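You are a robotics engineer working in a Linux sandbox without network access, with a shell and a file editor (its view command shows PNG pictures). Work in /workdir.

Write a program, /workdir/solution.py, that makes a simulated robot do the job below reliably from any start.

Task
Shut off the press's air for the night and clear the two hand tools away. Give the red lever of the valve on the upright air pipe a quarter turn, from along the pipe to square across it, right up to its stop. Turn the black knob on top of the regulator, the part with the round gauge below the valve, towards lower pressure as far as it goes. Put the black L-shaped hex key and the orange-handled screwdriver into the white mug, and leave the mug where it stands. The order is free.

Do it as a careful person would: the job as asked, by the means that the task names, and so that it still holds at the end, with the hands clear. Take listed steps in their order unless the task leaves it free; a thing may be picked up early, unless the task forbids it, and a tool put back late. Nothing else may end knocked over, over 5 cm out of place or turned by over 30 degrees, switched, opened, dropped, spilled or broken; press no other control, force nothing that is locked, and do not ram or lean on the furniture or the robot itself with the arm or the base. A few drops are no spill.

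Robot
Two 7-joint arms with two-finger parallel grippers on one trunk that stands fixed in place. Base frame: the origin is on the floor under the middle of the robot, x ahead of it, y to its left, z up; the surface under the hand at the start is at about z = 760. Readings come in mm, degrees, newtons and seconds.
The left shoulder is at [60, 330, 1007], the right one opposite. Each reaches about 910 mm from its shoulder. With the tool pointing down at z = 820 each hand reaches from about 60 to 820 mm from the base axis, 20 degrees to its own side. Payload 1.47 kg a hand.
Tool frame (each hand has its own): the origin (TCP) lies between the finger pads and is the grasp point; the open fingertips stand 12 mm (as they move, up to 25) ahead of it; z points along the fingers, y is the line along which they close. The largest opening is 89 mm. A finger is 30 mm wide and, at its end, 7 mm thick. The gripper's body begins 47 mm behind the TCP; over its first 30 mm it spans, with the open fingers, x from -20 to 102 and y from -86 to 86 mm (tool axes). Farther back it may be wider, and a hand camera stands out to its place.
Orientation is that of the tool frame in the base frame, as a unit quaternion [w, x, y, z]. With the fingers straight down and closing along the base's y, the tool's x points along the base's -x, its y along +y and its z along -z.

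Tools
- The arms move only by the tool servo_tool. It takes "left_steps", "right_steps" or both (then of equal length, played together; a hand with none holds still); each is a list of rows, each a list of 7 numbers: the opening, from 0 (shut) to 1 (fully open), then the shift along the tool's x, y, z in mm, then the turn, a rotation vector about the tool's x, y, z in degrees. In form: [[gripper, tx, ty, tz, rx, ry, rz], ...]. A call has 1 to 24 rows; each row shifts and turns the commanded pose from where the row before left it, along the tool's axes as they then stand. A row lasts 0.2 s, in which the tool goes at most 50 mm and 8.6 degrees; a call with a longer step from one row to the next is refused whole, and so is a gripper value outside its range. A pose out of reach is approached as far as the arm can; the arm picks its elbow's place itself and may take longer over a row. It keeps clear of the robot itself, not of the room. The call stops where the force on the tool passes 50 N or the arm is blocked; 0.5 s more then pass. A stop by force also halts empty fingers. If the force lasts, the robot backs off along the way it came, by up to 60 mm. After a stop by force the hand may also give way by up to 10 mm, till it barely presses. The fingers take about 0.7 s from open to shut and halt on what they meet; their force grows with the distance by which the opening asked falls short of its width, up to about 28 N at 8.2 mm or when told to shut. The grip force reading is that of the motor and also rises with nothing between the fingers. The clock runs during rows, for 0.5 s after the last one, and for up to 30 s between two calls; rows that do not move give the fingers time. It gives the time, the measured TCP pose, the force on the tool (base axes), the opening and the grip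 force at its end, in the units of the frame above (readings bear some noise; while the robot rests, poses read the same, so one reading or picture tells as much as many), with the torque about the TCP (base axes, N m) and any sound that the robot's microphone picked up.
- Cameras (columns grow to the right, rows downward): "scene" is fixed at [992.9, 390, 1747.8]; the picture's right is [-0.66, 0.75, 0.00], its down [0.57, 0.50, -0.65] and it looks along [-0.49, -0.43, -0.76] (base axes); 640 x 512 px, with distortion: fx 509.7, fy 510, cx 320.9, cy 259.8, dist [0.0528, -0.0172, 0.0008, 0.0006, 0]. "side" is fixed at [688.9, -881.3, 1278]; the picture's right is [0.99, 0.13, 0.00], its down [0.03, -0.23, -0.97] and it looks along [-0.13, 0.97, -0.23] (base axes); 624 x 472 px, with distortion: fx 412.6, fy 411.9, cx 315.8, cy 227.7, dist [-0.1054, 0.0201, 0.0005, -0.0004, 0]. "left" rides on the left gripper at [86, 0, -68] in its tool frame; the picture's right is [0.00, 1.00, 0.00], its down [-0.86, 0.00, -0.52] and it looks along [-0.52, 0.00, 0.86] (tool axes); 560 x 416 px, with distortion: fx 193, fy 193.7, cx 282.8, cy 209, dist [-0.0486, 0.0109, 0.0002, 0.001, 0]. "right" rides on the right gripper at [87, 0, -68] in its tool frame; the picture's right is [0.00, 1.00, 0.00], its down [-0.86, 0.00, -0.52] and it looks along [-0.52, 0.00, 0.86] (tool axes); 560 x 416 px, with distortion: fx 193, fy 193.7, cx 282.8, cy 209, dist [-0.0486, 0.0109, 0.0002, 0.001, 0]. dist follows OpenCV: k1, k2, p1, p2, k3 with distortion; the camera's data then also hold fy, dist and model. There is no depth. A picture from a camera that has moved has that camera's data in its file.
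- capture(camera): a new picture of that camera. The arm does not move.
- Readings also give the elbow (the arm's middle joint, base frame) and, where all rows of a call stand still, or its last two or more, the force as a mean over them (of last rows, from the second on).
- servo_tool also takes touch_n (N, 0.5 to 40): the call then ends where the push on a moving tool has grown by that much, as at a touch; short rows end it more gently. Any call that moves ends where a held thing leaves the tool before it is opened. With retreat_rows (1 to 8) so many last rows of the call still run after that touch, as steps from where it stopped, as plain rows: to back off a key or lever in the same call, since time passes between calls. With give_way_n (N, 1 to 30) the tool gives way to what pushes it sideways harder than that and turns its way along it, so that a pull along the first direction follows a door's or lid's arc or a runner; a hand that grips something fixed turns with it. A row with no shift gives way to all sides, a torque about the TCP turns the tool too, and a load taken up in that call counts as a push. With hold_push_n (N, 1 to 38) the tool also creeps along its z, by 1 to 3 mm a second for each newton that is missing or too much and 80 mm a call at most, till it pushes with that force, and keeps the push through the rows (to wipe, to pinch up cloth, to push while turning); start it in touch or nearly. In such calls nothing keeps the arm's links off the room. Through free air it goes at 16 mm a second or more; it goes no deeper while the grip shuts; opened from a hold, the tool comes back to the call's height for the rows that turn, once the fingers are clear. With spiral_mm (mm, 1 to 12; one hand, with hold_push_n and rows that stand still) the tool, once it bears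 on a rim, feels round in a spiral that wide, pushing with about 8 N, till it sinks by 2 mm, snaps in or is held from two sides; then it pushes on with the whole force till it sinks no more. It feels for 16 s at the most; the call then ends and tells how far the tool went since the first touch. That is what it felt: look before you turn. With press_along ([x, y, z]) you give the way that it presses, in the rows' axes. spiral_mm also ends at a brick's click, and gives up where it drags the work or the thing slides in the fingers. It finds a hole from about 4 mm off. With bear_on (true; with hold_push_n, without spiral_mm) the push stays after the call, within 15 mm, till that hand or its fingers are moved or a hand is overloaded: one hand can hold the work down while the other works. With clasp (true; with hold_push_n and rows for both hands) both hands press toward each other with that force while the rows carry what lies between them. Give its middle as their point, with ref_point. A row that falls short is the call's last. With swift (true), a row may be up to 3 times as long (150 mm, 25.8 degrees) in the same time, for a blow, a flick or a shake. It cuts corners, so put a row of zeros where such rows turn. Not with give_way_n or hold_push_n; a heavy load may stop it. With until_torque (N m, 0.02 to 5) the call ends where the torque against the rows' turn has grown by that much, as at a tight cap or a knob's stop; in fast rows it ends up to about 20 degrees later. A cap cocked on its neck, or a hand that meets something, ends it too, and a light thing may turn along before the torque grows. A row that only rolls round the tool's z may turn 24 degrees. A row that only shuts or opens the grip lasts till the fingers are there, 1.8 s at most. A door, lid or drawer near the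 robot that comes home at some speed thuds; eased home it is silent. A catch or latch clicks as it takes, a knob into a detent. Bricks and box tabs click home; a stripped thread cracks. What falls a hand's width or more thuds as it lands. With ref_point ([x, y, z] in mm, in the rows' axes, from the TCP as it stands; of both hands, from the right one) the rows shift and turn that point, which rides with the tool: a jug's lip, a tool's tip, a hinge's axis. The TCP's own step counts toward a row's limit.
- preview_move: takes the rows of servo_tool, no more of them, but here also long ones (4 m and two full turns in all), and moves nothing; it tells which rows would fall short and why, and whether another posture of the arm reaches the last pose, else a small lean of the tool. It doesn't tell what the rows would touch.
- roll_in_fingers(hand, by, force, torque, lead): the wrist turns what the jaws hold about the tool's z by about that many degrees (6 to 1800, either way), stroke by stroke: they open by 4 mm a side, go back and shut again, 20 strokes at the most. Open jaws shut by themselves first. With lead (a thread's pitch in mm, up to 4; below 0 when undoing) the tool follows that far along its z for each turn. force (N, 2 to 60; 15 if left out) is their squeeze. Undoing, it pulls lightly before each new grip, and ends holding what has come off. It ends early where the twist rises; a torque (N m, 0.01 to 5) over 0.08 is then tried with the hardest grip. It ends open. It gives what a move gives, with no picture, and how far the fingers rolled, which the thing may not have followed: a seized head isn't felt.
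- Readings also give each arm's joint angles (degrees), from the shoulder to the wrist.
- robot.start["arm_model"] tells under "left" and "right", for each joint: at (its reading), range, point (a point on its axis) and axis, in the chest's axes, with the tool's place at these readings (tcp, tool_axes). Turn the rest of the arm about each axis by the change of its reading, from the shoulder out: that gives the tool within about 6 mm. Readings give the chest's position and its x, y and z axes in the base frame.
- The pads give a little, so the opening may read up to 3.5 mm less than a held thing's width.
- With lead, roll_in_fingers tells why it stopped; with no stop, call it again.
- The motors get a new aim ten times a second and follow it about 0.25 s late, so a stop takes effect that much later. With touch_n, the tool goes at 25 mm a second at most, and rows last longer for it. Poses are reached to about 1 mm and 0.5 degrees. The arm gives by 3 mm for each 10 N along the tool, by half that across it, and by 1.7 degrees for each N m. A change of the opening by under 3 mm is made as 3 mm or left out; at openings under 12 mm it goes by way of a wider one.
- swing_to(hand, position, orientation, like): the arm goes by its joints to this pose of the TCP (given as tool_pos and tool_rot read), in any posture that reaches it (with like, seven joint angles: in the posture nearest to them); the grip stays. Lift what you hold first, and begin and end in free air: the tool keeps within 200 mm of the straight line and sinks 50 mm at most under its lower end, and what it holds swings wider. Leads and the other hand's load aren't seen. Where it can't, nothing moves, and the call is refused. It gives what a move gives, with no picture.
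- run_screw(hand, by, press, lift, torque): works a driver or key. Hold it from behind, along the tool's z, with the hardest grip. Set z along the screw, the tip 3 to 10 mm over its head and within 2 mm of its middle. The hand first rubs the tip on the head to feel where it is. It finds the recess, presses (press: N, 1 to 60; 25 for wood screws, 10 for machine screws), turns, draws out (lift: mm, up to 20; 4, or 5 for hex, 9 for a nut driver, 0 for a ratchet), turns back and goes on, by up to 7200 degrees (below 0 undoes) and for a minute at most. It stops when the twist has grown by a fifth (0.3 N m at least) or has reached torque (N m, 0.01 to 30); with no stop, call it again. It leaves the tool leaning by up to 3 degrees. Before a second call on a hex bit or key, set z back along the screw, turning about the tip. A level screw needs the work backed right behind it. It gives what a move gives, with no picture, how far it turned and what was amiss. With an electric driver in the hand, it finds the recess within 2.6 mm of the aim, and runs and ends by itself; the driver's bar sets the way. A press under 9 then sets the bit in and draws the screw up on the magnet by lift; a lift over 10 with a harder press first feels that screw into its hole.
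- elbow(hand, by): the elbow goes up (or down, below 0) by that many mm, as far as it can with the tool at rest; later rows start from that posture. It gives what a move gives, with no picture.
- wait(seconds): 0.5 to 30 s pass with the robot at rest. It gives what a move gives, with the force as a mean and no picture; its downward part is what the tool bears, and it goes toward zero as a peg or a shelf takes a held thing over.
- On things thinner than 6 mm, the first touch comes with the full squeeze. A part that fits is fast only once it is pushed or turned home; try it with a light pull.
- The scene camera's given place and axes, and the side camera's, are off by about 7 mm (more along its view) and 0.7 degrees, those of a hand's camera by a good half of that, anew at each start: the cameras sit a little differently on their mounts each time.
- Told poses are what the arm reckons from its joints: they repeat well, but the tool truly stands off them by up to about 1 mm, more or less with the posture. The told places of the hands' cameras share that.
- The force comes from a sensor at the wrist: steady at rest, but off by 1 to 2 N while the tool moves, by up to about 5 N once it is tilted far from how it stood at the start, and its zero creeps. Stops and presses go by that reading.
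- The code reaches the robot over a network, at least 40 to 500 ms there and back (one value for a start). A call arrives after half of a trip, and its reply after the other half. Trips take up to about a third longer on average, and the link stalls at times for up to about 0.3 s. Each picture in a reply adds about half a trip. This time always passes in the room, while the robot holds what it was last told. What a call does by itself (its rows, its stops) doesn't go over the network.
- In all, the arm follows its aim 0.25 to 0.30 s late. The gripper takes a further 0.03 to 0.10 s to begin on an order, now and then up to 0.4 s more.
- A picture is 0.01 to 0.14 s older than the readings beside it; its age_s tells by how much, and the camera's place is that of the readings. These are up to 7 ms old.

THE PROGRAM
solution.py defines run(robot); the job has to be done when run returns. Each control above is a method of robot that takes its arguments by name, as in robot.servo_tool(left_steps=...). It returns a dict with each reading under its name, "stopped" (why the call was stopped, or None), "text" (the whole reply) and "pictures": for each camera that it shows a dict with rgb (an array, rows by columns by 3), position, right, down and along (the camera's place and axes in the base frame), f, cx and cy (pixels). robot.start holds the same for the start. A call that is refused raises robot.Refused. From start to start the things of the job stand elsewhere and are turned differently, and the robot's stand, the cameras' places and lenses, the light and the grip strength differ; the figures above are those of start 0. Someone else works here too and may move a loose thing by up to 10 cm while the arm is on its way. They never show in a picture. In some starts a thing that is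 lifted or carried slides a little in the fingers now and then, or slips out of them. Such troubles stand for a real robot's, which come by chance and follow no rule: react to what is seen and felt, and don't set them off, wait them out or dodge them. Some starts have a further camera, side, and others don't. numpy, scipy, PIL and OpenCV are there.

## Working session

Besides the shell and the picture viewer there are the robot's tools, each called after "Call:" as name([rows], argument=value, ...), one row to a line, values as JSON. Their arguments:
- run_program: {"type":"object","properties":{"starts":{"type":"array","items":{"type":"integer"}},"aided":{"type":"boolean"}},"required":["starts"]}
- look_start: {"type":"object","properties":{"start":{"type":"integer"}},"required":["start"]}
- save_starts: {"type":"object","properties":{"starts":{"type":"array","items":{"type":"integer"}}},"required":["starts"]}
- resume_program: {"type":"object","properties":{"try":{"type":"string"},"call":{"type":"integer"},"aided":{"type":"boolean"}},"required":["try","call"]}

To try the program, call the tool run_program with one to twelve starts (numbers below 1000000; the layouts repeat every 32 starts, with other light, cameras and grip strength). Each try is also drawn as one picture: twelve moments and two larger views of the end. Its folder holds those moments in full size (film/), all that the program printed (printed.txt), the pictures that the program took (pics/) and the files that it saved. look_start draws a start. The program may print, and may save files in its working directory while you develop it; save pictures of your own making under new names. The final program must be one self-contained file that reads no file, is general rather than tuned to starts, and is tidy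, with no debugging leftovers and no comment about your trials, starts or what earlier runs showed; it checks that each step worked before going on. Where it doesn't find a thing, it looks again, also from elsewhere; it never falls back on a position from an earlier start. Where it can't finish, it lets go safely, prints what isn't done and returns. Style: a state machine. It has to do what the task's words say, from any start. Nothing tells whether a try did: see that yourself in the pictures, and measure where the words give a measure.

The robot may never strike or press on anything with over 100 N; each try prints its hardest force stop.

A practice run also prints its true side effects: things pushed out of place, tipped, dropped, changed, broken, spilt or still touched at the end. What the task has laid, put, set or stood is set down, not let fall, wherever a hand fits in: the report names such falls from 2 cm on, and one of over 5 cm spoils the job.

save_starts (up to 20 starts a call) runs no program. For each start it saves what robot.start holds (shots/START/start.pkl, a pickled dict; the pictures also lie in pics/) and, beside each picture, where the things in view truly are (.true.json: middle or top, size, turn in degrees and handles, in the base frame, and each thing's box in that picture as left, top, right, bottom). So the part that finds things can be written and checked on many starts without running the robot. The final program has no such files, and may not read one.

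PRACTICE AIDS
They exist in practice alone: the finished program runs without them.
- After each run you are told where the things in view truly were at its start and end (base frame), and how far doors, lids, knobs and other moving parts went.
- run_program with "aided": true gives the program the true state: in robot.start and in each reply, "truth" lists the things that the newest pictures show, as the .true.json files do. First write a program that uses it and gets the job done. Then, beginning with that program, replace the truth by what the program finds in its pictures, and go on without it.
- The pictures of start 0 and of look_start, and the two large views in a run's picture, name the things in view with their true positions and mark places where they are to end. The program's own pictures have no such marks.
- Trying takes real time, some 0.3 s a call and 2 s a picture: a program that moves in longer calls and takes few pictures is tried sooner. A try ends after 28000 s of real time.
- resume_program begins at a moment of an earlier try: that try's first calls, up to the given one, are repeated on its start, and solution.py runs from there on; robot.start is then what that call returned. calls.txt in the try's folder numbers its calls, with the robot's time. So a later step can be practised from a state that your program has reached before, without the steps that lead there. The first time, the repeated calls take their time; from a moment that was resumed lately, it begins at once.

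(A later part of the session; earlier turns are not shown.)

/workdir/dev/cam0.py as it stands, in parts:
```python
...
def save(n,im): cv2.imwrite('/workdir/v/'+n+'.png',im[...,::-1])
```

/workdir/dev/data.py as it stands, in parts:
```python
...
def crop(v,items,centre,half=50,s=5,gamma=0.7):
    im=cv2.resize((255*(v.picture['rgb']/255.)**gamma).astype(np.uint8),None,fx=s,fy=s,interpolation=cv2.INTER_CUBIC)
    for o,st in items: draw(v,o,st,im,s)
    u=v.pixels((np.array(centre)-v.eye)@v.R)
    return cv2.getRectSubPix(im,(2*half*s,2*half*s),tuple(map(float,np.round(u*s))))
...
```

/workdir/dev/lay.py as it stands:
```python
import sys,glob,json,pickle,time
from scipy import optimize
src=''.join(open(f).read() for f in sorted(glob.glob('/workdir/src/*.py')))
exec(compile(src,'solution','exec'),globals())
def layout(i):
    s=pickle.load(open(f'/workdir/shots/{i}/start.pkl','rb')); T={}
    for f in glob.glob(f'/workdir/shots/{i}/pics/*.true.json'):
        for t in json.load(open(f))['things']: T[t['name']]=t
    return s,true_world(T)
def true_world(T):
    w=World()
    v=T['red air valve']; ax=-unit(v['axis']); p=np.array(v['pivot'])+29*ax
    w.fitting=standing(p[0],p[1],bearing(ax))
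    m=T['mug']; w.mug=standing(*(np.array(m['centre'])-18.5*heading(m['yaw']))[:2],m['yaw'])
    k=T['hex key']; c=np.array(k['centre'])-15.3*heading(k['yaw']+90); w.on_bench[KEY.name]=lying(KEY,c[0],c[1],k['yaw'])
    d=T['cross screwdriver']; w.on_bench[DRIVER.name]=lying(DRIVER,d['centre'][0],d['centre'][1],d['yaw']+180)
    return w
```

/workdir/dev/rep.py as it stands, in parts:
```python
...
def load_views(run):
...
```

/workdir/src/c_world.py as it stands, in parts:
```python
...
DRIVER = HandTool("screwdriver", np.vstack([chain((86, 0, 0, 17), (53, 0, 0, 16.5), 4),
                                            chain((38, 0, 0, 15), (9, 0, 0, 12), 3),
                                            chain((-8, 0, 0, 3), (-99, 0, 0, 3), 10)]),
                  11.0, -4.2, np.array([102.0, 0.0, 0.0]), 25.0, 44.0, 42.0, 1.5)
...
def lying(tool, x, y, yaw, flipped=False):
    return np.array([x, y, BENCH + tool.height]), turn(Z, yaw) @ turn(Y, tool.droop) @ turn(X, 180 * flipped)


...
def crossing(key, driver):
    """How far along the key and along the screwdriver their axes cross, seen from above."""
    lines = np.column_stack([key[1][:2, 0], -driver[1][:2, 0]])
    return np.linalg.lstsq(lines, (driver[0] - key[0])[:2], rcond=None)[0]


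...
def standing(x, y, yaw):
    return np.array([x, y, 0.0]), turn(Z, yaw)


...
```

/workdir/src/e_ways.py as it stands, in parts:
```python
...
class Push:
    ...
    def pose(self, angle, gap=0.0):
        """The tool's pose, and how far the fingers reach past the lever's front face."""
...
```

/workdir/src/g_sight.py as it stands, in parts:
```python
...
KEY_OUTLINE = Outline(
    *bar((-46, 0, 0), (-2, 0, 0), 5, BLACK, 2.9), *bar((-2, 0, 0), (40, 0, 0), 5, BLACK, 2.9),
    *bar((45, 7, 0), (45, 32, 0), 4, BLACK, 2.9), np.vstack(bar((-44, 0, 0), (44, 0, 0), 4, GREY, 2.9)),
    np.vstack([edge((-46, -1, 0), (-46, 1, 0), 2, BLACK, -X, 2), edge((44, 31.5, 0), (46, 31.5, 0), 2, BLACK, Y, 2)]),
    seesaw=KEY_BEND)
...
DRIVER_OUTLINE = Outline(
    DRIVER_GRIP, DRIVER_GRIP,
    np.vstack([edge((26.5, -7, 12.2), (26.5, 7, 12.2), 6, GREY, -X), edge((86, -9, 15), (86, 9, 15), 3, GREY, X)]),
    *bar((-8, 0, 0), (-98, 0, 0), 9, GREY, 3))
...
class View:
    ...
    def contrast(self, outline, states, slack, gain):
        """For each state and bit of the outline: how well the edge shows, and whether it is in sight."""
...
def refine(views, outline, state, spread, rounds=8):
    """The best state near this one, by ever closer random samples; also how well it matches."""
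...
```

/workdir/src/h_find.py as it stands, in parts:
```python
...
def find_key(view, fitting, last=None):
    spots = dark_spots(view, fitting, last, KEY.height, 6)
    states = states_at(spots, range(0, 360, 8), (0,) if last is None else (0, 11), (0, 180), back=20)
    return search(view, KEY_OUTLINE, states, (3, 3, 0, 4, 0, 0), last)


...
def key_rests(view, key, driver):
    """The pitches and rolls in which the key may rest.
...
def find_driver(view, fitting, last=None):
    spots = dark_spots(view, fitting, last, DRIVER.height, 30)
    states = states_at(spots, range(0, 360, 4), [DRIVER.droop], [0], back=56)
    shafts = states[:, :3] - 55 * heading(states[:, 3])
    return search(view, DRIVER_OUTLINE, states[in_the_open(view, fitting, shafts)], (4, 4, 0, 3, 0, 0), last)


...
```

View /workdir/runs/050_start2067/film.png

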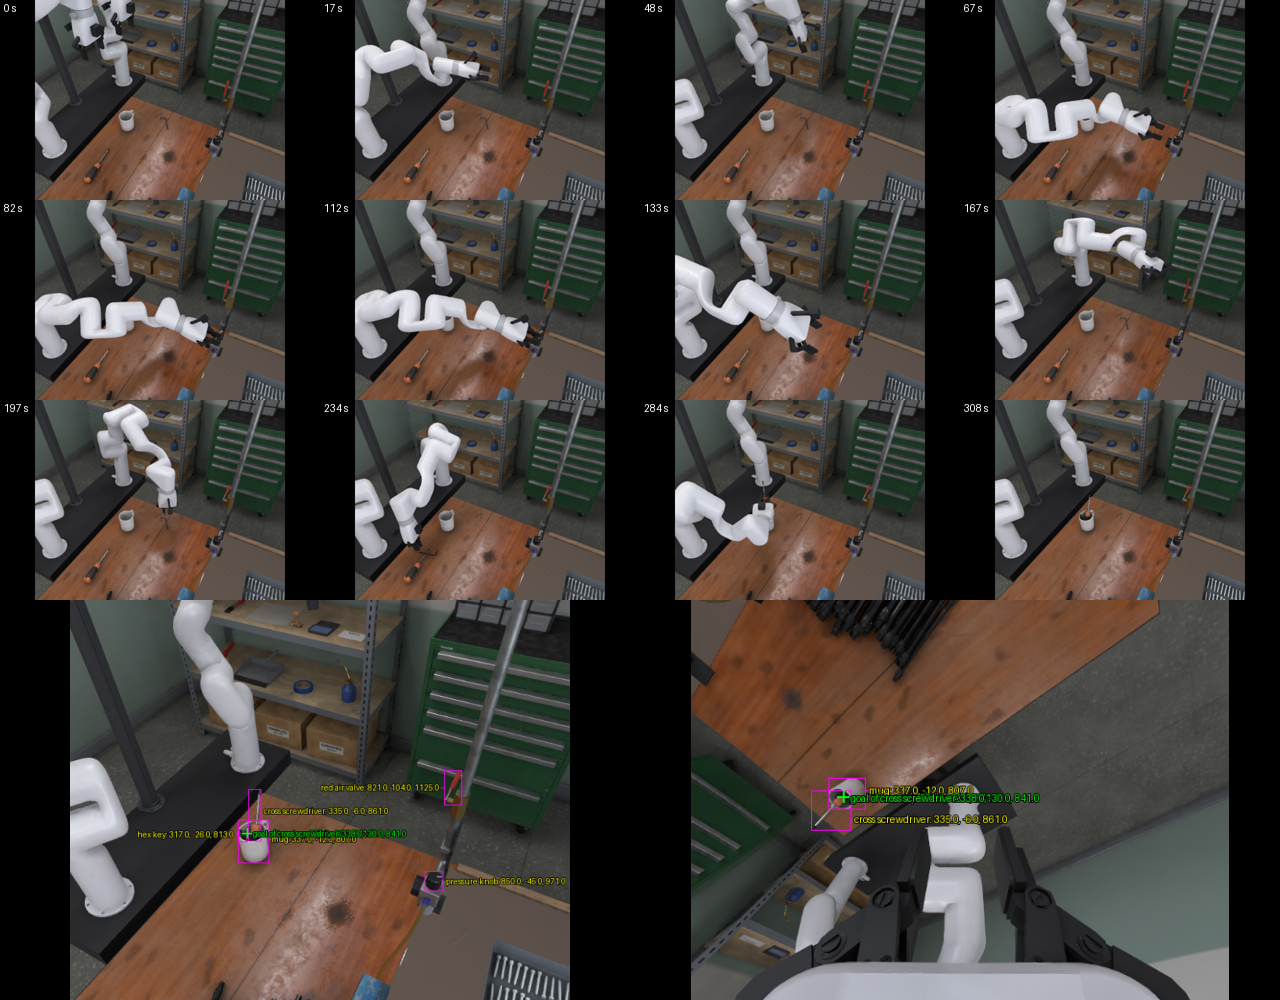

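Call:
run_program(starts=[2071,2072,2073,2074,2075,2076,2077,2078,2079,2080])

```text
start 2071: the program ran to its end; ended at 776 s after 261 calls; force stops 0; side effects: none; picture: runs/051_start2071/film.png
truly, at the start (base frame, mm): red air valve middle [821.0, 50.0, 1179.0], turned to 0.0 degrees (shut 90.0, open 0.0); pressure knob middle [850.0, -45.0, 971.0], turned to 200.0 degrees (shut 0.0, open 320.0); hex key middle [661.0, 161.0, 762.0], turned -117.0 degrees; mug middle [381.0, 12.0, 807.0], turned -153.0 degrees; cross screwdriver middle [748.0, -88.0, 775.0], turned -151.0 degrees
truly, at the end (base frame, mm): red air valve middle [821.0, 104.0, 1125.0], turned to 90.0 degrees (shut 90.0, open 0.0); pressure knob middle [850.0, -45.0, 971.0], turned to -0.0 degrees (shut 0.0, open 320.0); hex key middle [663.0, -132.0, 769.0], turned 131.0 degrees; mug middle [381.0, 12.0, 807.0], turned -153.0 degrees; cross screwdriver middle [748.0, -88.0, 775.0], turned -150.0 degrees
truly, parts that move: red air valve turns from 90 (shut) to 0 (open) degrees: 0 at the start, 0 to 90 on the way, 90 at the end; pressure knob turns from 0 (shut) to 320 (open) degrees: 200 at the start, -0 to 200 on the way, -0 at the end; gauge needle turns from 0 (shut) to 270 (open) degrees: 1.1 at the start, 1.1 to 1.1 on the way, 1.1 at the end
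Setback in 'prop': the hex key slipped out of the fingers.
Not done: the hex key is not in the mug; the screwdriver is not in the mug.

start 2072: the program ran to its end; ended at 538 s after 275 calls; force stops 0; side effects: none; picture: runs/051_start2072/film.png
truly, at the start (base frame, mm): red air valve middle [821.0, 100.0, 1179.0], turned to 0.0 degrees (shut 90.0, open 0.0); pressure knob middle [850.0, 5.0, 971.0], turned to 200.0 degrees (shut 0.0, open 320.0); hex key middle [546.0, 135.0, 762.0], turned 9.0 degrees; mug middle [369.0, 149.0, 807.0], turned 79.0 degrees; cross screwdriver middle [698.0, 129.0, 775.0], turned -39.0 degrees
truly, at the end (base frame, mm): red air valve middle [821.0, 154.0, 1125.0], turned to 90.0 degrees (shut 90.0, open 0.0); pressure knob middle [850.0, 5.0, 971.0], turned to 0.0 degrees (shut 0.0, open 320.0); hex key middle [371.0, 112.0, 813.0], turned 132.0 degrees; mug middle [369.0, 149.0, 807.0], turned 79.0 degrees; cross screwdriver middle [366.0, 144.0, 868.0], turned 17.0 degrees
truly, parts that move: red air valve turns from 90 (shut) to 0 (open) degrees: 0 at the start, 0 to 90 on the way, 90 at the end; pressure knob turns from 0 (shut) to 320 (open) degrees: 200 at the start, -0 to 200 on the way, 0 at the end; gauge needle turns from 0 (shut) to 270 (open) degrees: 1.1 at the start, 1.1 to 1.1 on the way, 1.1 at the end
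Setback in 'prop': the hex key slipped out of the fingers.
Done.

start 2073: the program ran to its end; ended at 365 s after 195 calls; force stops 0; side effects: none; picture: runs/051_start2073/film.png
truly, at the start (base frame, mm): red air valve middle [871.0, 0.0, 1179.0], turned to 0.0 degrees (shut 90.0, open 0.0); pressure knob middle [900.0, -95.0, 971.0], turned to 200.0 degrees (shut 0.0, open 320.0); hex key middle [621.0, -80.0, 762.0], turned 109.0 degrees; mug middle [348.0, -75.0, 807.0], turned -32.0 degrees; cross screwdriver middle [816.0, -189.0, 775.0], turned 53.0 degrees
truly, at the end (base frame, mm): red air valve middle [871.0, 54.0, 1125.0], turned to 90.0 degrees (shut 90.0, open 0.0); pressure knob middle [900.0, -95.0, 971.0], turned to -0.0 degrees (shut 0.0, open 320.0); hex key middle [337.0, -85.0, 814.0], turned 113.0 degrees; mug middle [348.0, -75.0, 807.0], turned -32.0 degrees; cross screwdriver middle [311.0, -59.0, 867.0], turned -180.0 degrees
truly, parts that move: red air valve turns from 90 (shut) to 0 (open) degrees: 0 at the start, 0 to 90 on the way, 90 at the end; pressure knob turns from 0 (shut) to 320 (open) degrees: 200 at the start, -0 to 200 on the way, -0 at the end; gauge needle turns from 0 (shut) to 270 (open) degrees: 135 at the start, 1.1 to 135 on the way, 1.1 at the end
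Done.

start 2074: the program ran to its end; ended at 315 s after 184 calls; force stops 0; side effects: none; picture: runs/051_start2074/film.png
truly, at the start (base frame, mm): red air valve middle [871.0, 200.0, 1179.0], turned to 0.0 degrees (shut 90.0, open 0.0); pressure knob middle [900.0, 105.0, 971.0], turned to 200.0 degrees (shut 0.0, open 320.0); hex key middle [608.0, -5.0, 762.0], turned 43.0 degrees; mug middle [400.0, 90.0, 807.0], turned -114.0 degrees; cross screwdriver middle [799.0, 7.0, 775.0], turned -36.0 degrees
truly, at the end (base frame, mm): red air valve middle [871.0, 254.0, 1125.0], turned to 90.0 degrees (shut 90.0, open 0.0); pressure knob middle [900.0, 105.0, 971.0], turned to -0.0 degrees (shut 0.0, open 320.0); hex key middle [401.0, 127.0, 813.0], turned -45.0 degrees; mug middle [400.0, 90.0, 807.0], turned -114.0 degrees; cross screwdriver middle [422.0, 106.0, 868.0], turned 57.0 degrees
truly, parts that move: red air valve turns from 90 (shut) to 0 (open) degrees: 0 at the start, 0 to 90 on the way, 90 at the end; pressure knob turns from 0 (shut) to 320 (open) degrees: 200 at the start, -0 to 200 on the way, -0 at the end; gauge needle turns from 0 (shut) to 270 (open) degrees: 135 at the start, 1.1 to 135 on the way, 1.1 at the end
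Done.

start 2075: the program ran to its end; ended at 474 s after 256 calls; force stops 0; side effects: none; picture: runs/051_start2075/film.png
truly, at the start (base frame, mm): red air valve middle [821.0, 0.0, 1179.0], turned to 0.0 degrees (shut 90.0, open 0.0); pressure knob middle [850.0, -95.0, 971.0], turned to 200.0 degrees (shut 0.0, open 320.0); hex key middle [413.0, -81.0, 762.0], turned -19.0 degrees; mug middle [396.0, 100.0, 807.0], turned 24.0 degrees; cross screwdriver middle [330.0, -255.0, 775.0], turned 54.0 degrees
truly, at the end (base frame, mm): red air valve middle [821.0, 54.0, 1125.0], turned to 90.0 degrees (shut 90.0, open 0.0); pressure knob middle [850.0, -95.0, 971.0], turned to 0.0 degrees (shut 0.0, open 320.0); hex key middle [382.0, 105.0, 815.0], turned -38.0 degrees; mug middle [396.0, 100.0, 807.0], turned 24.0 degrees; cross screwdriver middle [380.0, 123.0, 857.0], turned 94.0 degrees
truly, parts that move: red air valve turns from 90 (shut) to 0 (open) degrees: 0 at the start, 0 to 90 on the way, 90 at the end; pressure knob turns from 0 (shut) to 320 (open) degrees: 200 at the start, -0 to 200 on the way, 0 at the end; gauge needle turns from 0 (shut) to 270 (open) degrees: 1.1 at the start, 1.1 to 1.1 on the way, 1.1 at the end
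Setback in 'prop': the hex key slipped out of the fingers.
Setback in 'stow': the screwdriver slipped out of the fingers.
Setback in 'stow': the screwdriver slipped out of the fingers.
Done.

start 2076: the program ran to its end; ended at 445 s after 212 calls; force stops 0; side effects: none; picture: runs/051_start2076/film.png
truly, at the start (base frame, mm): red air valve middle [871.0, 200.0, 1179.0], turned to 0.0 degrees (shut 90.0, open 0.0); pressure knob middle [900.0, 105.0, 971.0], turned to 200.0 degrees (shut 0.0, open 320.0); hex key middle [799.0, 91.0, 762.0], turned -20.0 degrees; mug middle [460.0, 12.0, 807.0], turned 64.0 degrees; cross screwdriver middle [567.0, -54.0, 775.0], turned 80.0 degrees
truly, at the end (base frame, mm): red air valve middle [871.0, 254.0, 1125.0], turned to 90.0 degrees (shut 90.0, open 0.0); pressure knob middle [900.0, 105.0, 971.0], turned to 0.0 degrees (shut 0.0, open 320.0); hex key middle [438.0, 11.0, 814.0], turned -21.0 degrees; mug middle [460.0, 12.0, 807.0], turned 64.0 degrees; cross screwdriver middle [434.0, 11.0, 862.0], turned 147.0 degrees
truly, parts that move: red air valve turns from 90 (shut) to 0 (open) degrees: 0 at the start, 0 to 90 on the way, 90 at the end; pressure knob turns from 0 (shut) to 320 (open) degrees: 200 at the start, -0 to 200 on the way, 0 at the end; gauge needle turns from 0 (shut) to 270 (open) degrees: 135 at the start, 1.1 to 135 on the way, 1.1 at the end
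Setback in 'stow': the screwdriver slipped out of the fingers.
Done.

start 2077: the program ran to its end; ended at 338 s after 181 calls; force stops 0; side effects: none; picture: runs/051_start2077/film.png
truly, at the start (base frame, mm): red air valve middle [821.0, 50.0, 1179.0], turned to 0.0 degrees (shut 90.0, open 0.0); pressure knob middle [850.0, -45.0, 971.0], turned to 200.0 degrees (shut 0.0, open 320.0); hex key middle [475.0, -33.0, 762.0], turned 105.0 degrees; mug middle [282.0, 118.0, 807.0], turned 95.0 degrees; cross screwdriver middle [389.0, -191.0, 775.0], turned -32.0 degrees
truly, at the end (base frame, mm): red air valve middle [821.0, 104.0, 1125.0], turned to 90.0 degrees (shut 90.0, open 0.0); pressure knob middle [850.0, -45.0, 971.0], turned to 0.0 degrees (shut 0.0, open 320.0); hex key middle [282.0, 77.0, 813.0], turned 112.0 degrees; mug middle [282.0, 118.0, 807.0], turned 95.0 degrees; cross screwdriver middle [285.0, 114.0, 868.0], turned 17.0 degrees
truly, parts that move: red air valve turns from 90 (shut) to 0 (open) degrees: 0 at the start, 0 to 90 on the way, 90 at the end; pressure knob turns from 0 (shut) to 320 (open) degrees: 200 at the start, -0 to 200 on the way, 0 at the end; gauge needle turns from 0 (shut) to 270 (open) degrees: 135 at the start, 1.1 to 135 on the way, 1.1 at the end
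Done.

start 2078: the program ran to its end; ended at 306 s after 170 calls; force stops 0; side effects: none; picture: runs/051_start2078/film.png
truly, at the start (base frame, mm): red air valve middle [821.0, 150.0, 1179.0], turned to 0.0 degrees (shut 90.0, open 0.0); pressure knob middle [850.0, 55.0, 971.0], turned to 200.0 degrees (shut 0.0, open 320.0); hex key middle [803.0, 51.0, 762.0], turned -74.0 degrees; mug middle [299.0, -139.0, 807.0], turned -163.0 degrees; cross screwdriver middle [478.0, -9.0, 775.0], turned 122.0 degrees
truly, at the end (base frame, mm): red air valve middle [821.0, 204.0, 1125.0], turned to 90.0 degrees (shut 90.0, open 0.0); pressure knob middle [850.0, 55.0, 971.0], turned to -0.0 degrees (shut 0.0, open 320.0); hex key middle [296.0, -128.0, 814.0], turned 20.0 degrees; mug middle [299.0, -139.0, 807.0], turned -163.0 degrees; cross screwdriver middle [299.0, -119.0, 867.0], turned 152.0 degrees
truly, parts that move: red air valve turns from 90 (shut) to 0 (open) degrees: 0 at the start, 0 to 90 on the way, 90 at the end; pressure knob turns from 0 (shut) to 320 (open) degrees: 200 at the start, -0 to 200.1 on the way, -0 at the end; gauge needle turns from 0 (shut) to 270 (open) degrees: 135 at the start, 1.1 to 135 on the way, 1.1 at the end
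Done.

start 2079: the program ran to its end; ended at 664 s after 320 calls; force stops 0; side effects: none; picture: runs/051_start2079/film.png
truly, at the start (base frame, mm): red air valve middle [821.0, 50.0, 1179.0], turned to 0.0 degrees (shut 90.0, open 0.0); pressure knob middle [850.0, -45.0, 971.0], turned to 200.0 degrees (shut 0.0, open 320.0); hex key middle [590.0, -324.0, 762.0], turned -177.0 degrees; mug middle [412.0, -273.0, 807.0], turned -167.0 degrees; cross screwdriver middle [723.0, -198.0, 775.0], turned -96.0 degrees
truly, at the end (base frame, mm): red air valve middle [821.0, 104.0, 1125.0], turned to 90.0 degrees (shut 90.0, open 0.0); pressure knob middle [850.0, -45.0, 971.0], turned to 0.0 degrees (shut 0.0, open 320.0); hex key middle [417.0, -283.0, 813.0], turned 50.0 degrees; mug middle [411.0, -274.0, 807.0], turned -166.0 degrees; cross screwdriver middle [413.0, -286.0, 865.0], turned -121.0 degrees
truly, parts that move: red air valve turns from 90 (shut) to 0 (open) degrees: 0 at the start, 0 to 90 on the way, 90 at the end; pressure knob turns from 0 (shut) to 320 (open) degrees: 200 at the start, -0 to 200 on the way, 0 at the end; gauge needle turns from 0 (shut) to 270 (open) degrees: 1.1 at the start, 1.1 to 1.1 on the way, 1.1 at the end
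Setback in 'approach': the hex key is not where it was.
Setback in 'prop': the hex key slipped out of the fingers.
Setback in 'stow': the hex key slipped out of the fingers.
Done.

start 2080: the program ran to its end; ended at 497 s after 222 calls; force stops 0; side effects: none; picture: runs/051_start2080/film.png
truly, at the start (base frame, mm): red air valve middle [821.0, 50.0, 1179.0], turned to 0.0 degrees (shut 90.0, open 0.0); pressure knob middle [850.0, -45.0, 971.0], turned to 200.0 degrees (shut 0.0, open 320.0); hex key middle [715.0, 158.0, 762.0], turned -12.0 degrees; mug middle [473.0, 50.0, 807.0], turned 166.0 degrees; cross screwdriver middle [581.0, -139.0, 775.0], turned 55.0 degrees
truly, at the end (base frame, mm): red air valve middle [821.0, 104.0, 1125.0], turned to 90.0 degrees (shut 90.0, open 0.0); pressure knob middle [850.0, -45.0, 971.0], turned to -0.0 degrees (shut 0.0, open 320.0); hex key middle [504.0, 27.0, 813.0], turned 149.0 degrees; mug middle [473.0, 50.0, 807.0], turned 166.0 degrees; cross screwdriver middle [482.0, 35.0, 868.0], turned -63.0 degrees
truly, parts that move: red air valve turns from 90 (shut) to 0 (open) degrees: 0 at the start, 0 to 90 on the way, 90 at the end; pressure knob turns from 0 (shut) to 320 (open) degrees: 200 at the start, -0 to 200 on the way, -0 at the end; gauge needle turns from 0 (shut) to 270 (open) degrees: 135 at the start, 1.1 to 135 on the way, 1.1 at the end
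Setback in 'prop': the hex key slipped out of the fingers.
Setback in 'prop': the hex key slipped out of the fingers.
Setback in 'prop': the hex key slipped out of the fingers.
Done.
```

```bash
cd /workdir; grep capture runs/051_start2071/calls.txt | awk '{printf "%s(%s) ", $1, $2}'; echo; ls runs/051_start2071/pics/*.png | xargs -n1 basename | tr '\n' ' '; python - <<'E'
from PIL import Image, ImageDraw
import glob
fs=[f for f in sorted(glob.glob('runs/051_start2071/pics/*.png')) if int(f.split('/')[-1][:3])>120][:12]
S=Image.new('RGB',(420*4,312*3))
for i,f in enumerate(fs):
    im=Image.open(f).convert('RGB').resize((420,312)); ImageDraw.Draw(im).text((5,5),f.split('/')[-1],fill=(255,255,0)); S.paste(im,(420*(i%4),312*(i//4)))
S.save('v/s2071a.png')
E
```

```text
15(20.7) 17(23.2) 26(41.2) 28(44.7) 31(49.8) 45(75.0) 86(152.5) 99(174.7) 116(198.9) 121(210.5) 137(246.1) 143(260.9) 147(271.3) 151(280.4) 156(292.4) 160(302.3) 164(316.0) 169(336.4) 173(351.1) 178(371.9) 181(384.9) 186(404.2) 189(416.4) 192(433.4) 195(445.4) 200(465.8) 203(477.9) 207(498.0) 211(509.1) 216(520.8) 220(534.5) 223(551.6) 226(559.3) 230(569.2) 233(584.4) 239(625.4) 244(634.7) 246(666.7) 248(698.6) 250(730.5) 252(761.9) 255(766.4) 257(768.5) 259(771.0) 
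000_left.png 000_right.png 000_scene.png 000_side.png 018_right.png 020_right.png 033_left.png 035_left.png 039_left.png 057_right.png 108_right.png 124_left.png 143_left.png 149_left.png 168_right.png 175_right.png 179_right.png 184_right.png 190_right.png 194_right.png 199_right.png 205_right.png 210_right.png 216_right.png 219_right.png 225_right.png 228_right.png 232_right.png 235_right.png 241_right.png 244_right.png 249_right.png 253_right.png 259_right.png 263_right.png 267_right.png 270_right.png 274_right.png 278_right.png 285_left.png 290_right.png 293_right.png 295_right.png 298_right.png 300_right.png 303_right.png 305_right.png 308_right.png 
```

View /workdir/v/s2071a.png

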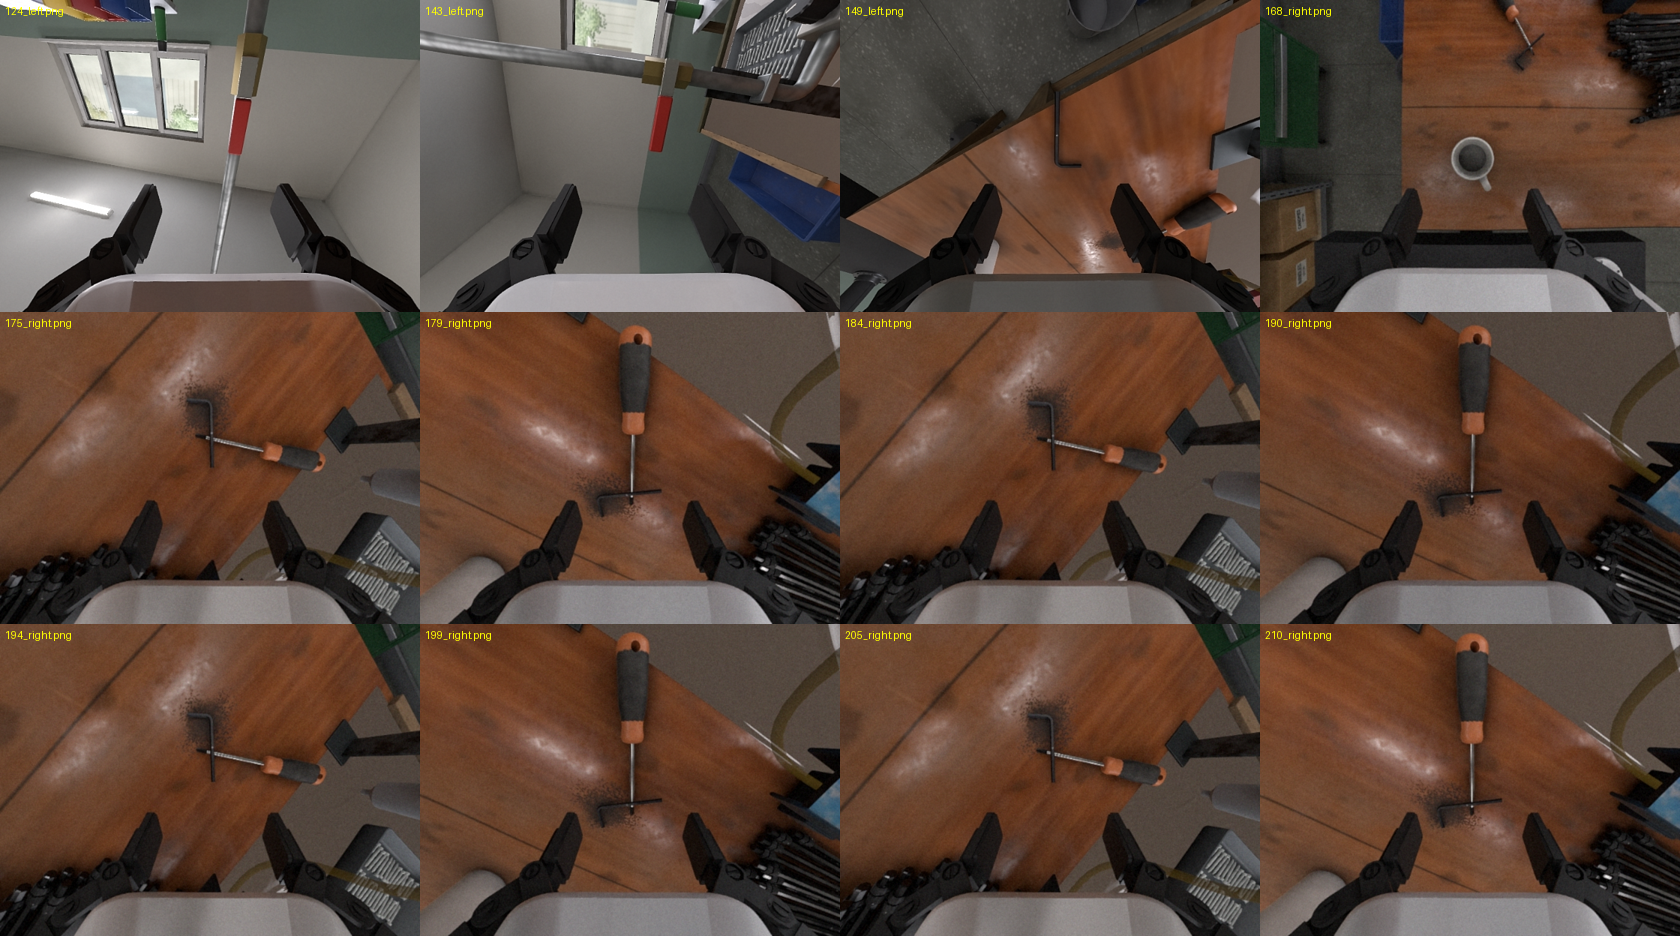

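Call:
save_starts(starts=[2071])

```text
shots/2071: start.pkl, pics/000_scene.true.json, pics/000_right.true.json, pics/000_left.true.json, pics/000_side.true.json
```

```bash
cd /workdir/dev; export OMP_NUM_THREADS=1; cat > t2071.py <<'E'
from rep import *
V=load_views('051_start2071'); fit=standing(850,50,0)
lastk=None; D=lying(DRIVER,748,-88,30)
for n,v in V.items():
    if int(n[:3])<160: continue
    d,sd=find_driver(v,fit)
    if sd>0.55: D=DRIVER_OUTLINE.pose(d)
    k,sk=find_key(v,fit,lastk)
    rests=key_rests(v,KEY_OUTLINE.pose(k),D)
    fits=[refine([v],KEY_OUTLINE,np.r_[k[:4],r],(3,3,0,3,0,0)) for r in rests]
    allf=[refine([v],KEY_OUTLINE,np.r_[k[:4],r,k[5]],(3,3,0,3,0,0)) for r in (0,4,8,12)]
    if sk>0.45: lastk=max(fits,key=lambda f:f[1]+0.05*(f[0][4]>0))[0]
    print(n,f'{sd:.2f}',d[[0,1,3]],f'{sk:.2f}',crossing(KEY_OUTLINE.pose(k),D),[(s[[0,1,3,4,5]].round().tolist(),round(float(c),2)) for s,c in fits],[round(float(c),2) for s,c in allf],flush=True)
from PIL import Image
S=Image.new('RGB',(1500,500))
for i,(n,c) in enumerate((('175_right',(280,165)),('179_right',(280,240)),('293_right',(280,209)))):
    S.paste(Image.fromarray(V[n].picture['rgb']).crop((c[0]-62,c[1]-62,c[0]+63,c[1]+63)).resize((500,500),Image.BICUBIC),(500*i,0))
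S.save('../v/s2071c.png')
E
python t2071.py
```

```text
168_right 0.75 [752.5 -91.1  30.2] 0.61 [ -9.8 -79.3] [([676.0, -126.0, 131.0, 9.0, 0.0], 0.68), ([675.0, -125.0, 138.0, -13.0, -43.0], 0.36)] [0.61, 0.64, 0.67, 0.65]
175_right 0.92 [750.7 -87.5  29.7] 0.61 [ 19.7 -49.6] [([725.0, -102.0, 211.0, 0.0, 0.0], 0.6)] [0.6, 0.53, 0.43, 0.49]
179_right 0.89 [748.2 -89.9  29.7] 0.69 [ -4.  -84.1] [([674.0, -124.0, 131.0, 9.0, 0.0], 0.67), ([679.0, -129.0, 122.0, -11.0, -34.0], 0.46)] [0.7, 0.65, 0.66, 0.65]
184_right 0.93 [750.2 -87.5  29.9] 0.62 [ 27.6 -57. ] [([725.0, -102.0, 210.0, 0.0, 0.0], 0.62)] [0.62, 0.54, 0.48, 0.48]
190_right 0.91 [748.5 -89.9  29.6] 0.70 [ -3.8 -84.9] [([674.0, -124.0, 131.0, 9.0, 0.0], 0.69), ([678.0, -129.0, 122.0, -11.0, -33.0], 0.55)] [0.7, 0.66, 0.69, 0.71]
194_right 0.93 [750.3 -87.7  29.8] 0.61 [ 28.4 -58.2] [([724.0, -102.0, 210.0, 0.0, 0.0], 0.61)] [0.61, 0.53, 0.48, 0.48]
199_right 0.91 [748.3 -89.9  29.5] 0.76 [ -2.9 -84.2] [([674.0, -124.0, 131.0, 9.0, 0.0], 0.71), ([678.0, -129.0, 123.0, -11.0, -33.0], 0.64)] [0.76, 0.72, 0.71, 0.71]
205_right 0.94 [750.2 -87.5  29.8] 0.63 [ 28.2 -57.5] [([725.0, -102.0, 211.0, 0.0, 0.0], 0.63)] [0.63, 0.52, 0.49, 0.5]
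210_right 0.90 [748.3 -89.6  29.6] 0.74 [ -2.8 -84.4] [([674.0, -124.0, 131.0, 9.0, 0.0], 0.7), ([678.0, -129.0, 122.0, -11.0, -33.0], 0.57)] [0.74, 0.71, 0.69, 0.69]
216_right 0.93 [750.  -87.7  29.8] 0.64 [  9.  -37.8] [([725.0, -102.0, 211.0, 0.0, 0.0], 0.64)] [0.64, 0.56, 0.52, 0.51]
219_right 0.89 [748.  -90.   29.5] 0.76 [ -3.4 -83.7] [([674.0, -124.0, 131.0, 9.0, 0.0], 0.74), ([678.0, -129.0, 123.0, -11.0, -33.0], 0.58)] [0.76, 0.74, 0.74, 0.73]
225_right 0.92 [750.6 -87.6  29.7] 0.59 [ 22.9 -52.6] [([725.0, -102.0, 210.0, 0.0, 0.0], 0.59)] [0.59, 0.51, 0.48, 0.5]
228_right 0.85 [748.1 -90.3  29.8] 0.72 [ -3.9 -83.8] [([674.0, -124.0, 131.0, 9.0, 0.0], 0.7), ([678.0, -129.0, 122.0, -11.0, -34.0], 0.54)] [0.72, 0.68, 0.69, 0.72]
232_right 0.93 [750.4 -87.8  29.7] 0.61 [ 25.9 -55.3] [([725.0, -102.0, 210.0, 0.0, 0.0], 0.6)] [0.6, 0.52, 0.45, 0.48]
235_right 0.89 [747.9 -89.8  29.5] 0.75 [ -3.5 -84. ] [([674.0, -124.0, 131.0, 9.0, 0.0], 0.73), ([678.0, -130.0, 122.0, -11.0, -33.0], 0.46)] [0.75, 0.73, 0.73, 0.73]
241_right 0.93 [750.4 -87.4  29.8] 0.61 [ 13.9 -43.9] [([724.0, -102.0, 211.0, 0.0, 0.0], 0.61)] [0.61, 0.54, 0.47, 0.5]
244_right 0.88 [748.  -89.9  29.6] 0.74 [ -3.3 -84.2] [([674.0, -124.0, 131.0, 9.0, 0.0], 0.69), ([678.0, -129.0, 122.0, -11.0, -33.0], 0.59)] [0.74, 0.69, 0.68, 0.68]
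249_right 0.93 [750.3 -87.8  29.8] 0.59 [ 30.7 -60.2] [([725.0, -102.0, 210.0, 0.0, 0.0], 0.59)] [0.59, 0.54, 0.48, 0.48]
253_right 0.87 [748.3 -90.   29.7] 0.69 [ -4.2 -84.3] [([674.0, -124.0, 131.0, 9.0, 0.0], 0.65), ([679.0, -130.0, 121.0, -11.0, -34.0], 0.41)] [0.68, 0.64, 0.65, 0.67]
259_right 0.93 [750.3 -87.6  29.8] 0.64 [ 15.6 -44.8] [([725.0, -102.0, 211.0, 0.0, 0.0], 0.64)] [0.64, 0.54, 0.47, 0.54]
263_right 0.88 [748.5 -89.9  29.8] 0.73 [ -4.  -84.2] [([674.0, -124.0, 131.0, 9.0, 0.0], 0.7), ([678.0, -129.0, 123.0, -11.0, -34.0], 0.56)] [0.73, 0.7, 0.7, 0.69]
267_right 0.93 [750.2 -87.7  29.8] 0.60 [ 29.2 -69.3] [([716.0, -107.0, 210.0, 0.0, 180.0], 0.6)] [0.6, 0.45, 0.44, 0.42]
270_right 0.89 [748.2 -90.   29.7] 0.72 [ -4.1 -83.9] [([674.0, -125.0, 131.0, 9.0, 0.0], 0.71), ([678.0, -129.0, 123.0, -11.0, -34.0], 0.59)] [0.72, 0.71, 0.71, 0.69]
274_right 0.94 [750.4 -87.6  29.8] 0.63 [ 38.  -67.6] [([725.0, -102.0, 211.0, 0.0, 0.0], 0.64)] [0.64, 0.55, 0.49, 0.51]
278_right 0.88 [748.2 -89.8  29.6] 0.72 [ -3.3 -83.8] [([675.0, -124.0, 131.0, 9.0, 0.0], 0.68), ([679.0, -129.0, 121.0, -11.0, -33.0], 0.52)] [0.72, 0.68, 0.68, 0.67]
285_left 0.39 [ 674.4 -121.2  135.9] 0.74 [ -8.5 -77.9] [([675.0, -122.0, 131.0, 9.0, 0.0], 0.74), ([674.0, -122.0, 137.0, -13.0, -41.0], 0.42)] [0.66, 0.71, 0.74, 0.72]
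290_right 0.89 [748.1 -89.4  29.7] 0.56 [ -5.  -80.6] [([674.0, -124.0, 131.0, 9.0, 0.0], 0.54), ([676.0, -127.0, 131.0, -12.0, -36.0], 0.56)] [0.57, 0.55, 0.54, 0.53]
293_right 0.75 [752.2 -91.5  30.5] 0.68 [ -8.9 -81.1] [([677.0, -126.0, 131.0, 9.0, 0.0], 0.69), ([675.0, -125.0, 136.0, -13.0, -40.0], 0.44)] [0.65, 0.67, 0.68, 0.67]
295_right 0.83 [751.6 -91.7  30.4] 0.66 [ -8.7 -80.8] [([676.0, -126.0, 131.0, 9.0, 0.0], 0.66), ([674.0, -125.0, 137.0, -13.0, -40.0], 0.44)] [0.62, 0.62, 0.65, 0.65]
298_right 0.83 [752.3 -91.8  30.4] 0.69 [ -8.8 -80.9] [([677.0, -126.0, 131.0, 9.0, 0.0], 0.69), ([675.0, -126.0, 137.0, -13.0, -40.0], 0.42)] [0.63, 0.69, 0.69, 0.68]
300_right 0.83 [752.5 -91.7  30.4] 0.62 [ -9.  -80.8] [([677.0, -126.0, 130.0, 9.0, 0.0], 0.62), ([676.0, -127.0, 137.0, -13.0, -41.0], 0.26)] [0.58, 0.59, 0.62, 0.59]
303_right 0.90 [747.9 -90.   29.8] 0.57 [ -5.9 -80.2] [([674.0, -125.0, 131.0, 9.0, 0.0], 0.55), ([676.0, -127.0, 131.0, -12.0, -37.0], 0.56)] [0.57, 0.56, 0.55, 0.53]
305_right 0.90 [748.2 -89.7  29.7] 0.56 [ -6.  -80.8] [([674.0, -124.0, 131.0, 9.0, 0.0], 0.54), ([676.0, -127.0, 131.0, -12.0, -37.0], 0.59)] [0.56, 0.55, 0.55, 0.55]
308_right 0.86 [747.4 -89.8  29.6] 0.74 [ -3.8 -83. ] [([674.0, -125.0, 130.0, 9.0, 0.0], 0.67), ([677.0, -128.0, 124.0, -11.0, -34.0], 0.5)] [0.74, 0.68, 0.68, 0.66]
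```

View /workdir/v/s2071c.png

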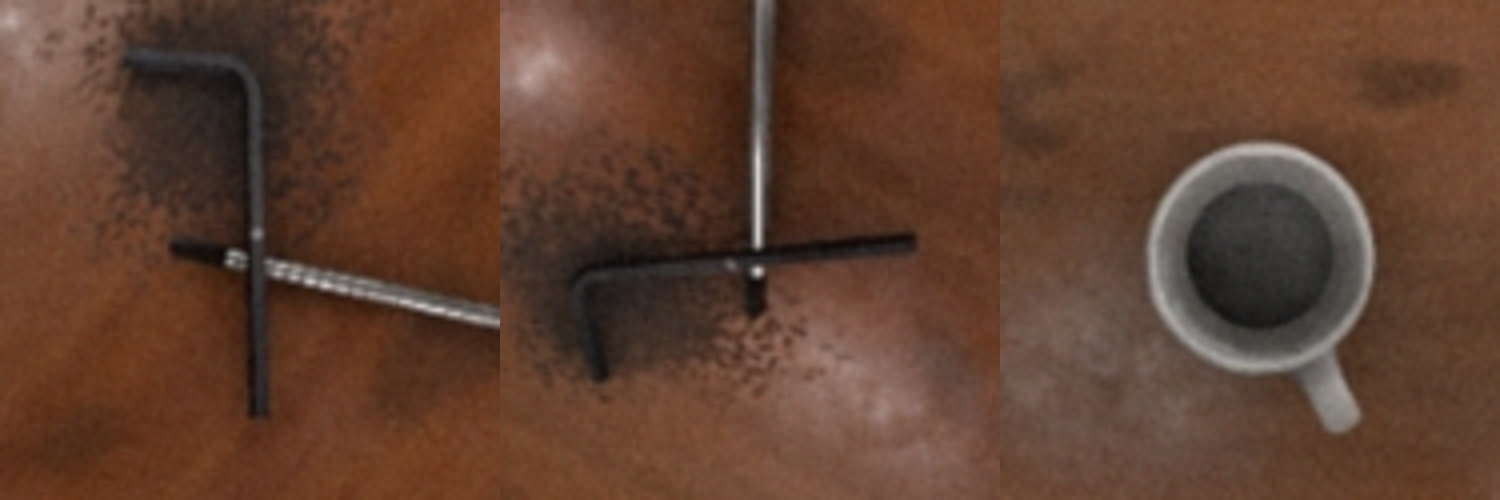

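```bash
cd /workdir/dev; export OMP_NUM_THREADS=1; cat > t2071b.py <<'E'
from rep import *
V=load_views('051_start2071'); fit=standing(850,50,0)
for n in ('175_right','184_right','194_right','179_right','290_right','303_right'):
    v=V[n]
    for s0 in ([675,-124,762.5,131,9,0],[725,-102,762.5,211,0,0]):
        s,sc=refine([v],KEY_OUTLINE,np.array(s0,float),(3,3,0,4,0,0))
        c,sh=v.contrast(KEY_OUTLINE,s[None],2.5,2.2)
        print(n,s[[0,1,3]],round(float(sc),2),np.round((c@KEY_OUTLINE.parts/KEY_OUTLINE.parts.sum(0))[0]*100))
E
python t2071b.py; ls *.py | tr '\n' ' '; sed -n 1,60p ev.py
```

```text
175_right [ 676.6 -122.7  130.9] 0.52 [92. 91. 30. 64. 60. 79. 81. 95.]
175_right [ 724.7 -102.   210.8] 0.6 [64. 74. 85. 87. 96. 96. 99. 40.]
184_right [ 675.9 -122.2  131.4] 0.55 [94. 94. 35. 70. 60. 73. 75. 94.]
184_right [ 724.7 -101.8  210.5] 0.62 [63. 77. 87. 88. 95. 93. 99. 43.]
194_right [ 676.6 -123.   131.2] 0.55 [96. 95. 35. 68. 62. 69. 84. 94.]
194_right [ 724.5 -102.1  210.4] 0.61 [56. 74. 87. 89. 95. 96. 99. 43.]
179_right [ 674.4 -124.6  130.9] 0.67 [90. 96. 54. 72. 66. 86. 79. 96.]
179_right [ 725.6 -102.8  209.2] -0.13 [ 39.  34.  76.  82.  24. -58.  64.  -5.]
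290_right [ 674.2 -124.4  130.9] 0.54 [96. 96. 33. 67. 53. 67. 85. 92.]
290_right [ 720.8 -105.4  210.5] 0.54 [54. 69. 84. 68. 96. 96. 99. 33.]
303_right [ 674.  -124.5  131. ] 0.54 [95. 95. 35. 68. 53. 71. 80. 94.]
303_right [ 720.  -105.5  210.9] 0.48 [51. 71. 82. 72. 95. 97. 99. 23.]
base.py bias.py cal.py cam0.py d0.py data.py dims.py dv.py dv2.py e1.py e2.py e3.py e4.py e5.py ev.py ev0.py hfit.py hp.py hp2.py hs.py hs2.py kf.py kf2.py kin0.py kr.py ks.py ks2.py lay.py map.py mont.py nd.py offs2.py p1.py p2.py pf.py rep.py sc.py sc2.py sc3.py show.py sim.py sw.py swsim.py swsim2.py swtest.py t.py t185.py t2.py t2048.py t2048b.py t2048c.py t2048d.py t2048e.py t2071.py t2071b.py t3.py t4.py t5.py t6.py x1.py from data import *
what,pattern,tags=sys.argv[1:4]
F={'key':find_key,'driver':find_driver,'mug':find_mug}
OUT={'key':KEY_OUTLINE,'driver':DRIVER_OUTLINE,'mug':MUG_OUTLINE,'fit':fitting_outline(0)}
rows=[];t=time.time()
for f,v,T,seen in mounted(pattern,tags):
    w=true_world(T); ts=true_state(T,what)
    st,sc=find_fitting(v) if what=='fit' else F[what](v,w.fitting,None if re.search('survey|mug',f) else ts[:3]+(20,-15,0))
    vis=v.contrast(OUT[what],ts[None],2,1)[1].mean()*(2 if what=='mug' else 1)
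    name={'key':'hex key','driver':'cross screwdriver','mug':'mug','fit':'red air valve'}[what]
    gone=what in('key','driver') and T[name]['tilt']>40 and T[name]['foot_top_z'][1]>820
    e=np.full(6,999.) if st is None else np.r_[(st-ts)[:3],wrap((st-ts)[3:])]
    if what=='mug': e[3]=0
    rows.append((f,sc,vis,gone,e,st,ts,name in seen,np.linalg.norm(v.eye-OUT[what].pose(ts)[0]-(0,0,850 if what=='mug' else 1050 if what=='fit' else 0))))
pickle.dump(rows,open(f'/tmp/ev_{what}.pkl','wb'))
print(len(rows),'pictures',(time.time()-t)/len(rows),'s each')
ok=lambda r:np.abs(r[4][:2]).max()<12 and abs(r[4][3])<12 and abs(r[4][5])<12 and not r[3]
good=[r for r in rows if ok(r)]; bad=[r for r in rows if not ok(r)]
print('good',len(good),'score pct',np.percentile([r[1] for r in good],[0,2,10,50,90]))
E=np.array([r[4] for r in good]); print('err mean',E.mean(0),'std',E.std(0),'max',np.abs(E).max(0))
print('lowest good'); [print(' ',r[0],round(r[1],2),'vis',round(r[2],2),r[4],round(r[8])) for r in sorted(good,key=lambda r:r[1])[:6]]
print('worst good'); [print(' ',r[0],round(r[1],2),'vis',round(r[2],2),r[4],round(r[8])) for r in sorted(good,key=lambda r:-np.abs(r[4][:4]).max())[:6]]
print('highest bad'); [print(' ',r[0],round(r[1],2),'vis',round(r[2],2),r[3],r[7],r[4],round(r[8])) for r in sorted(bad,key=lambda r:-r[1])[:10]]
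print('visible but missed'); [print(' ',r[0],round(r[1],2),'vis',round(r[2],2),r[7],r[4],round(r[8])) for r in [r for r in bad if r[2]>0.9 and not r[3]][:15]]
```

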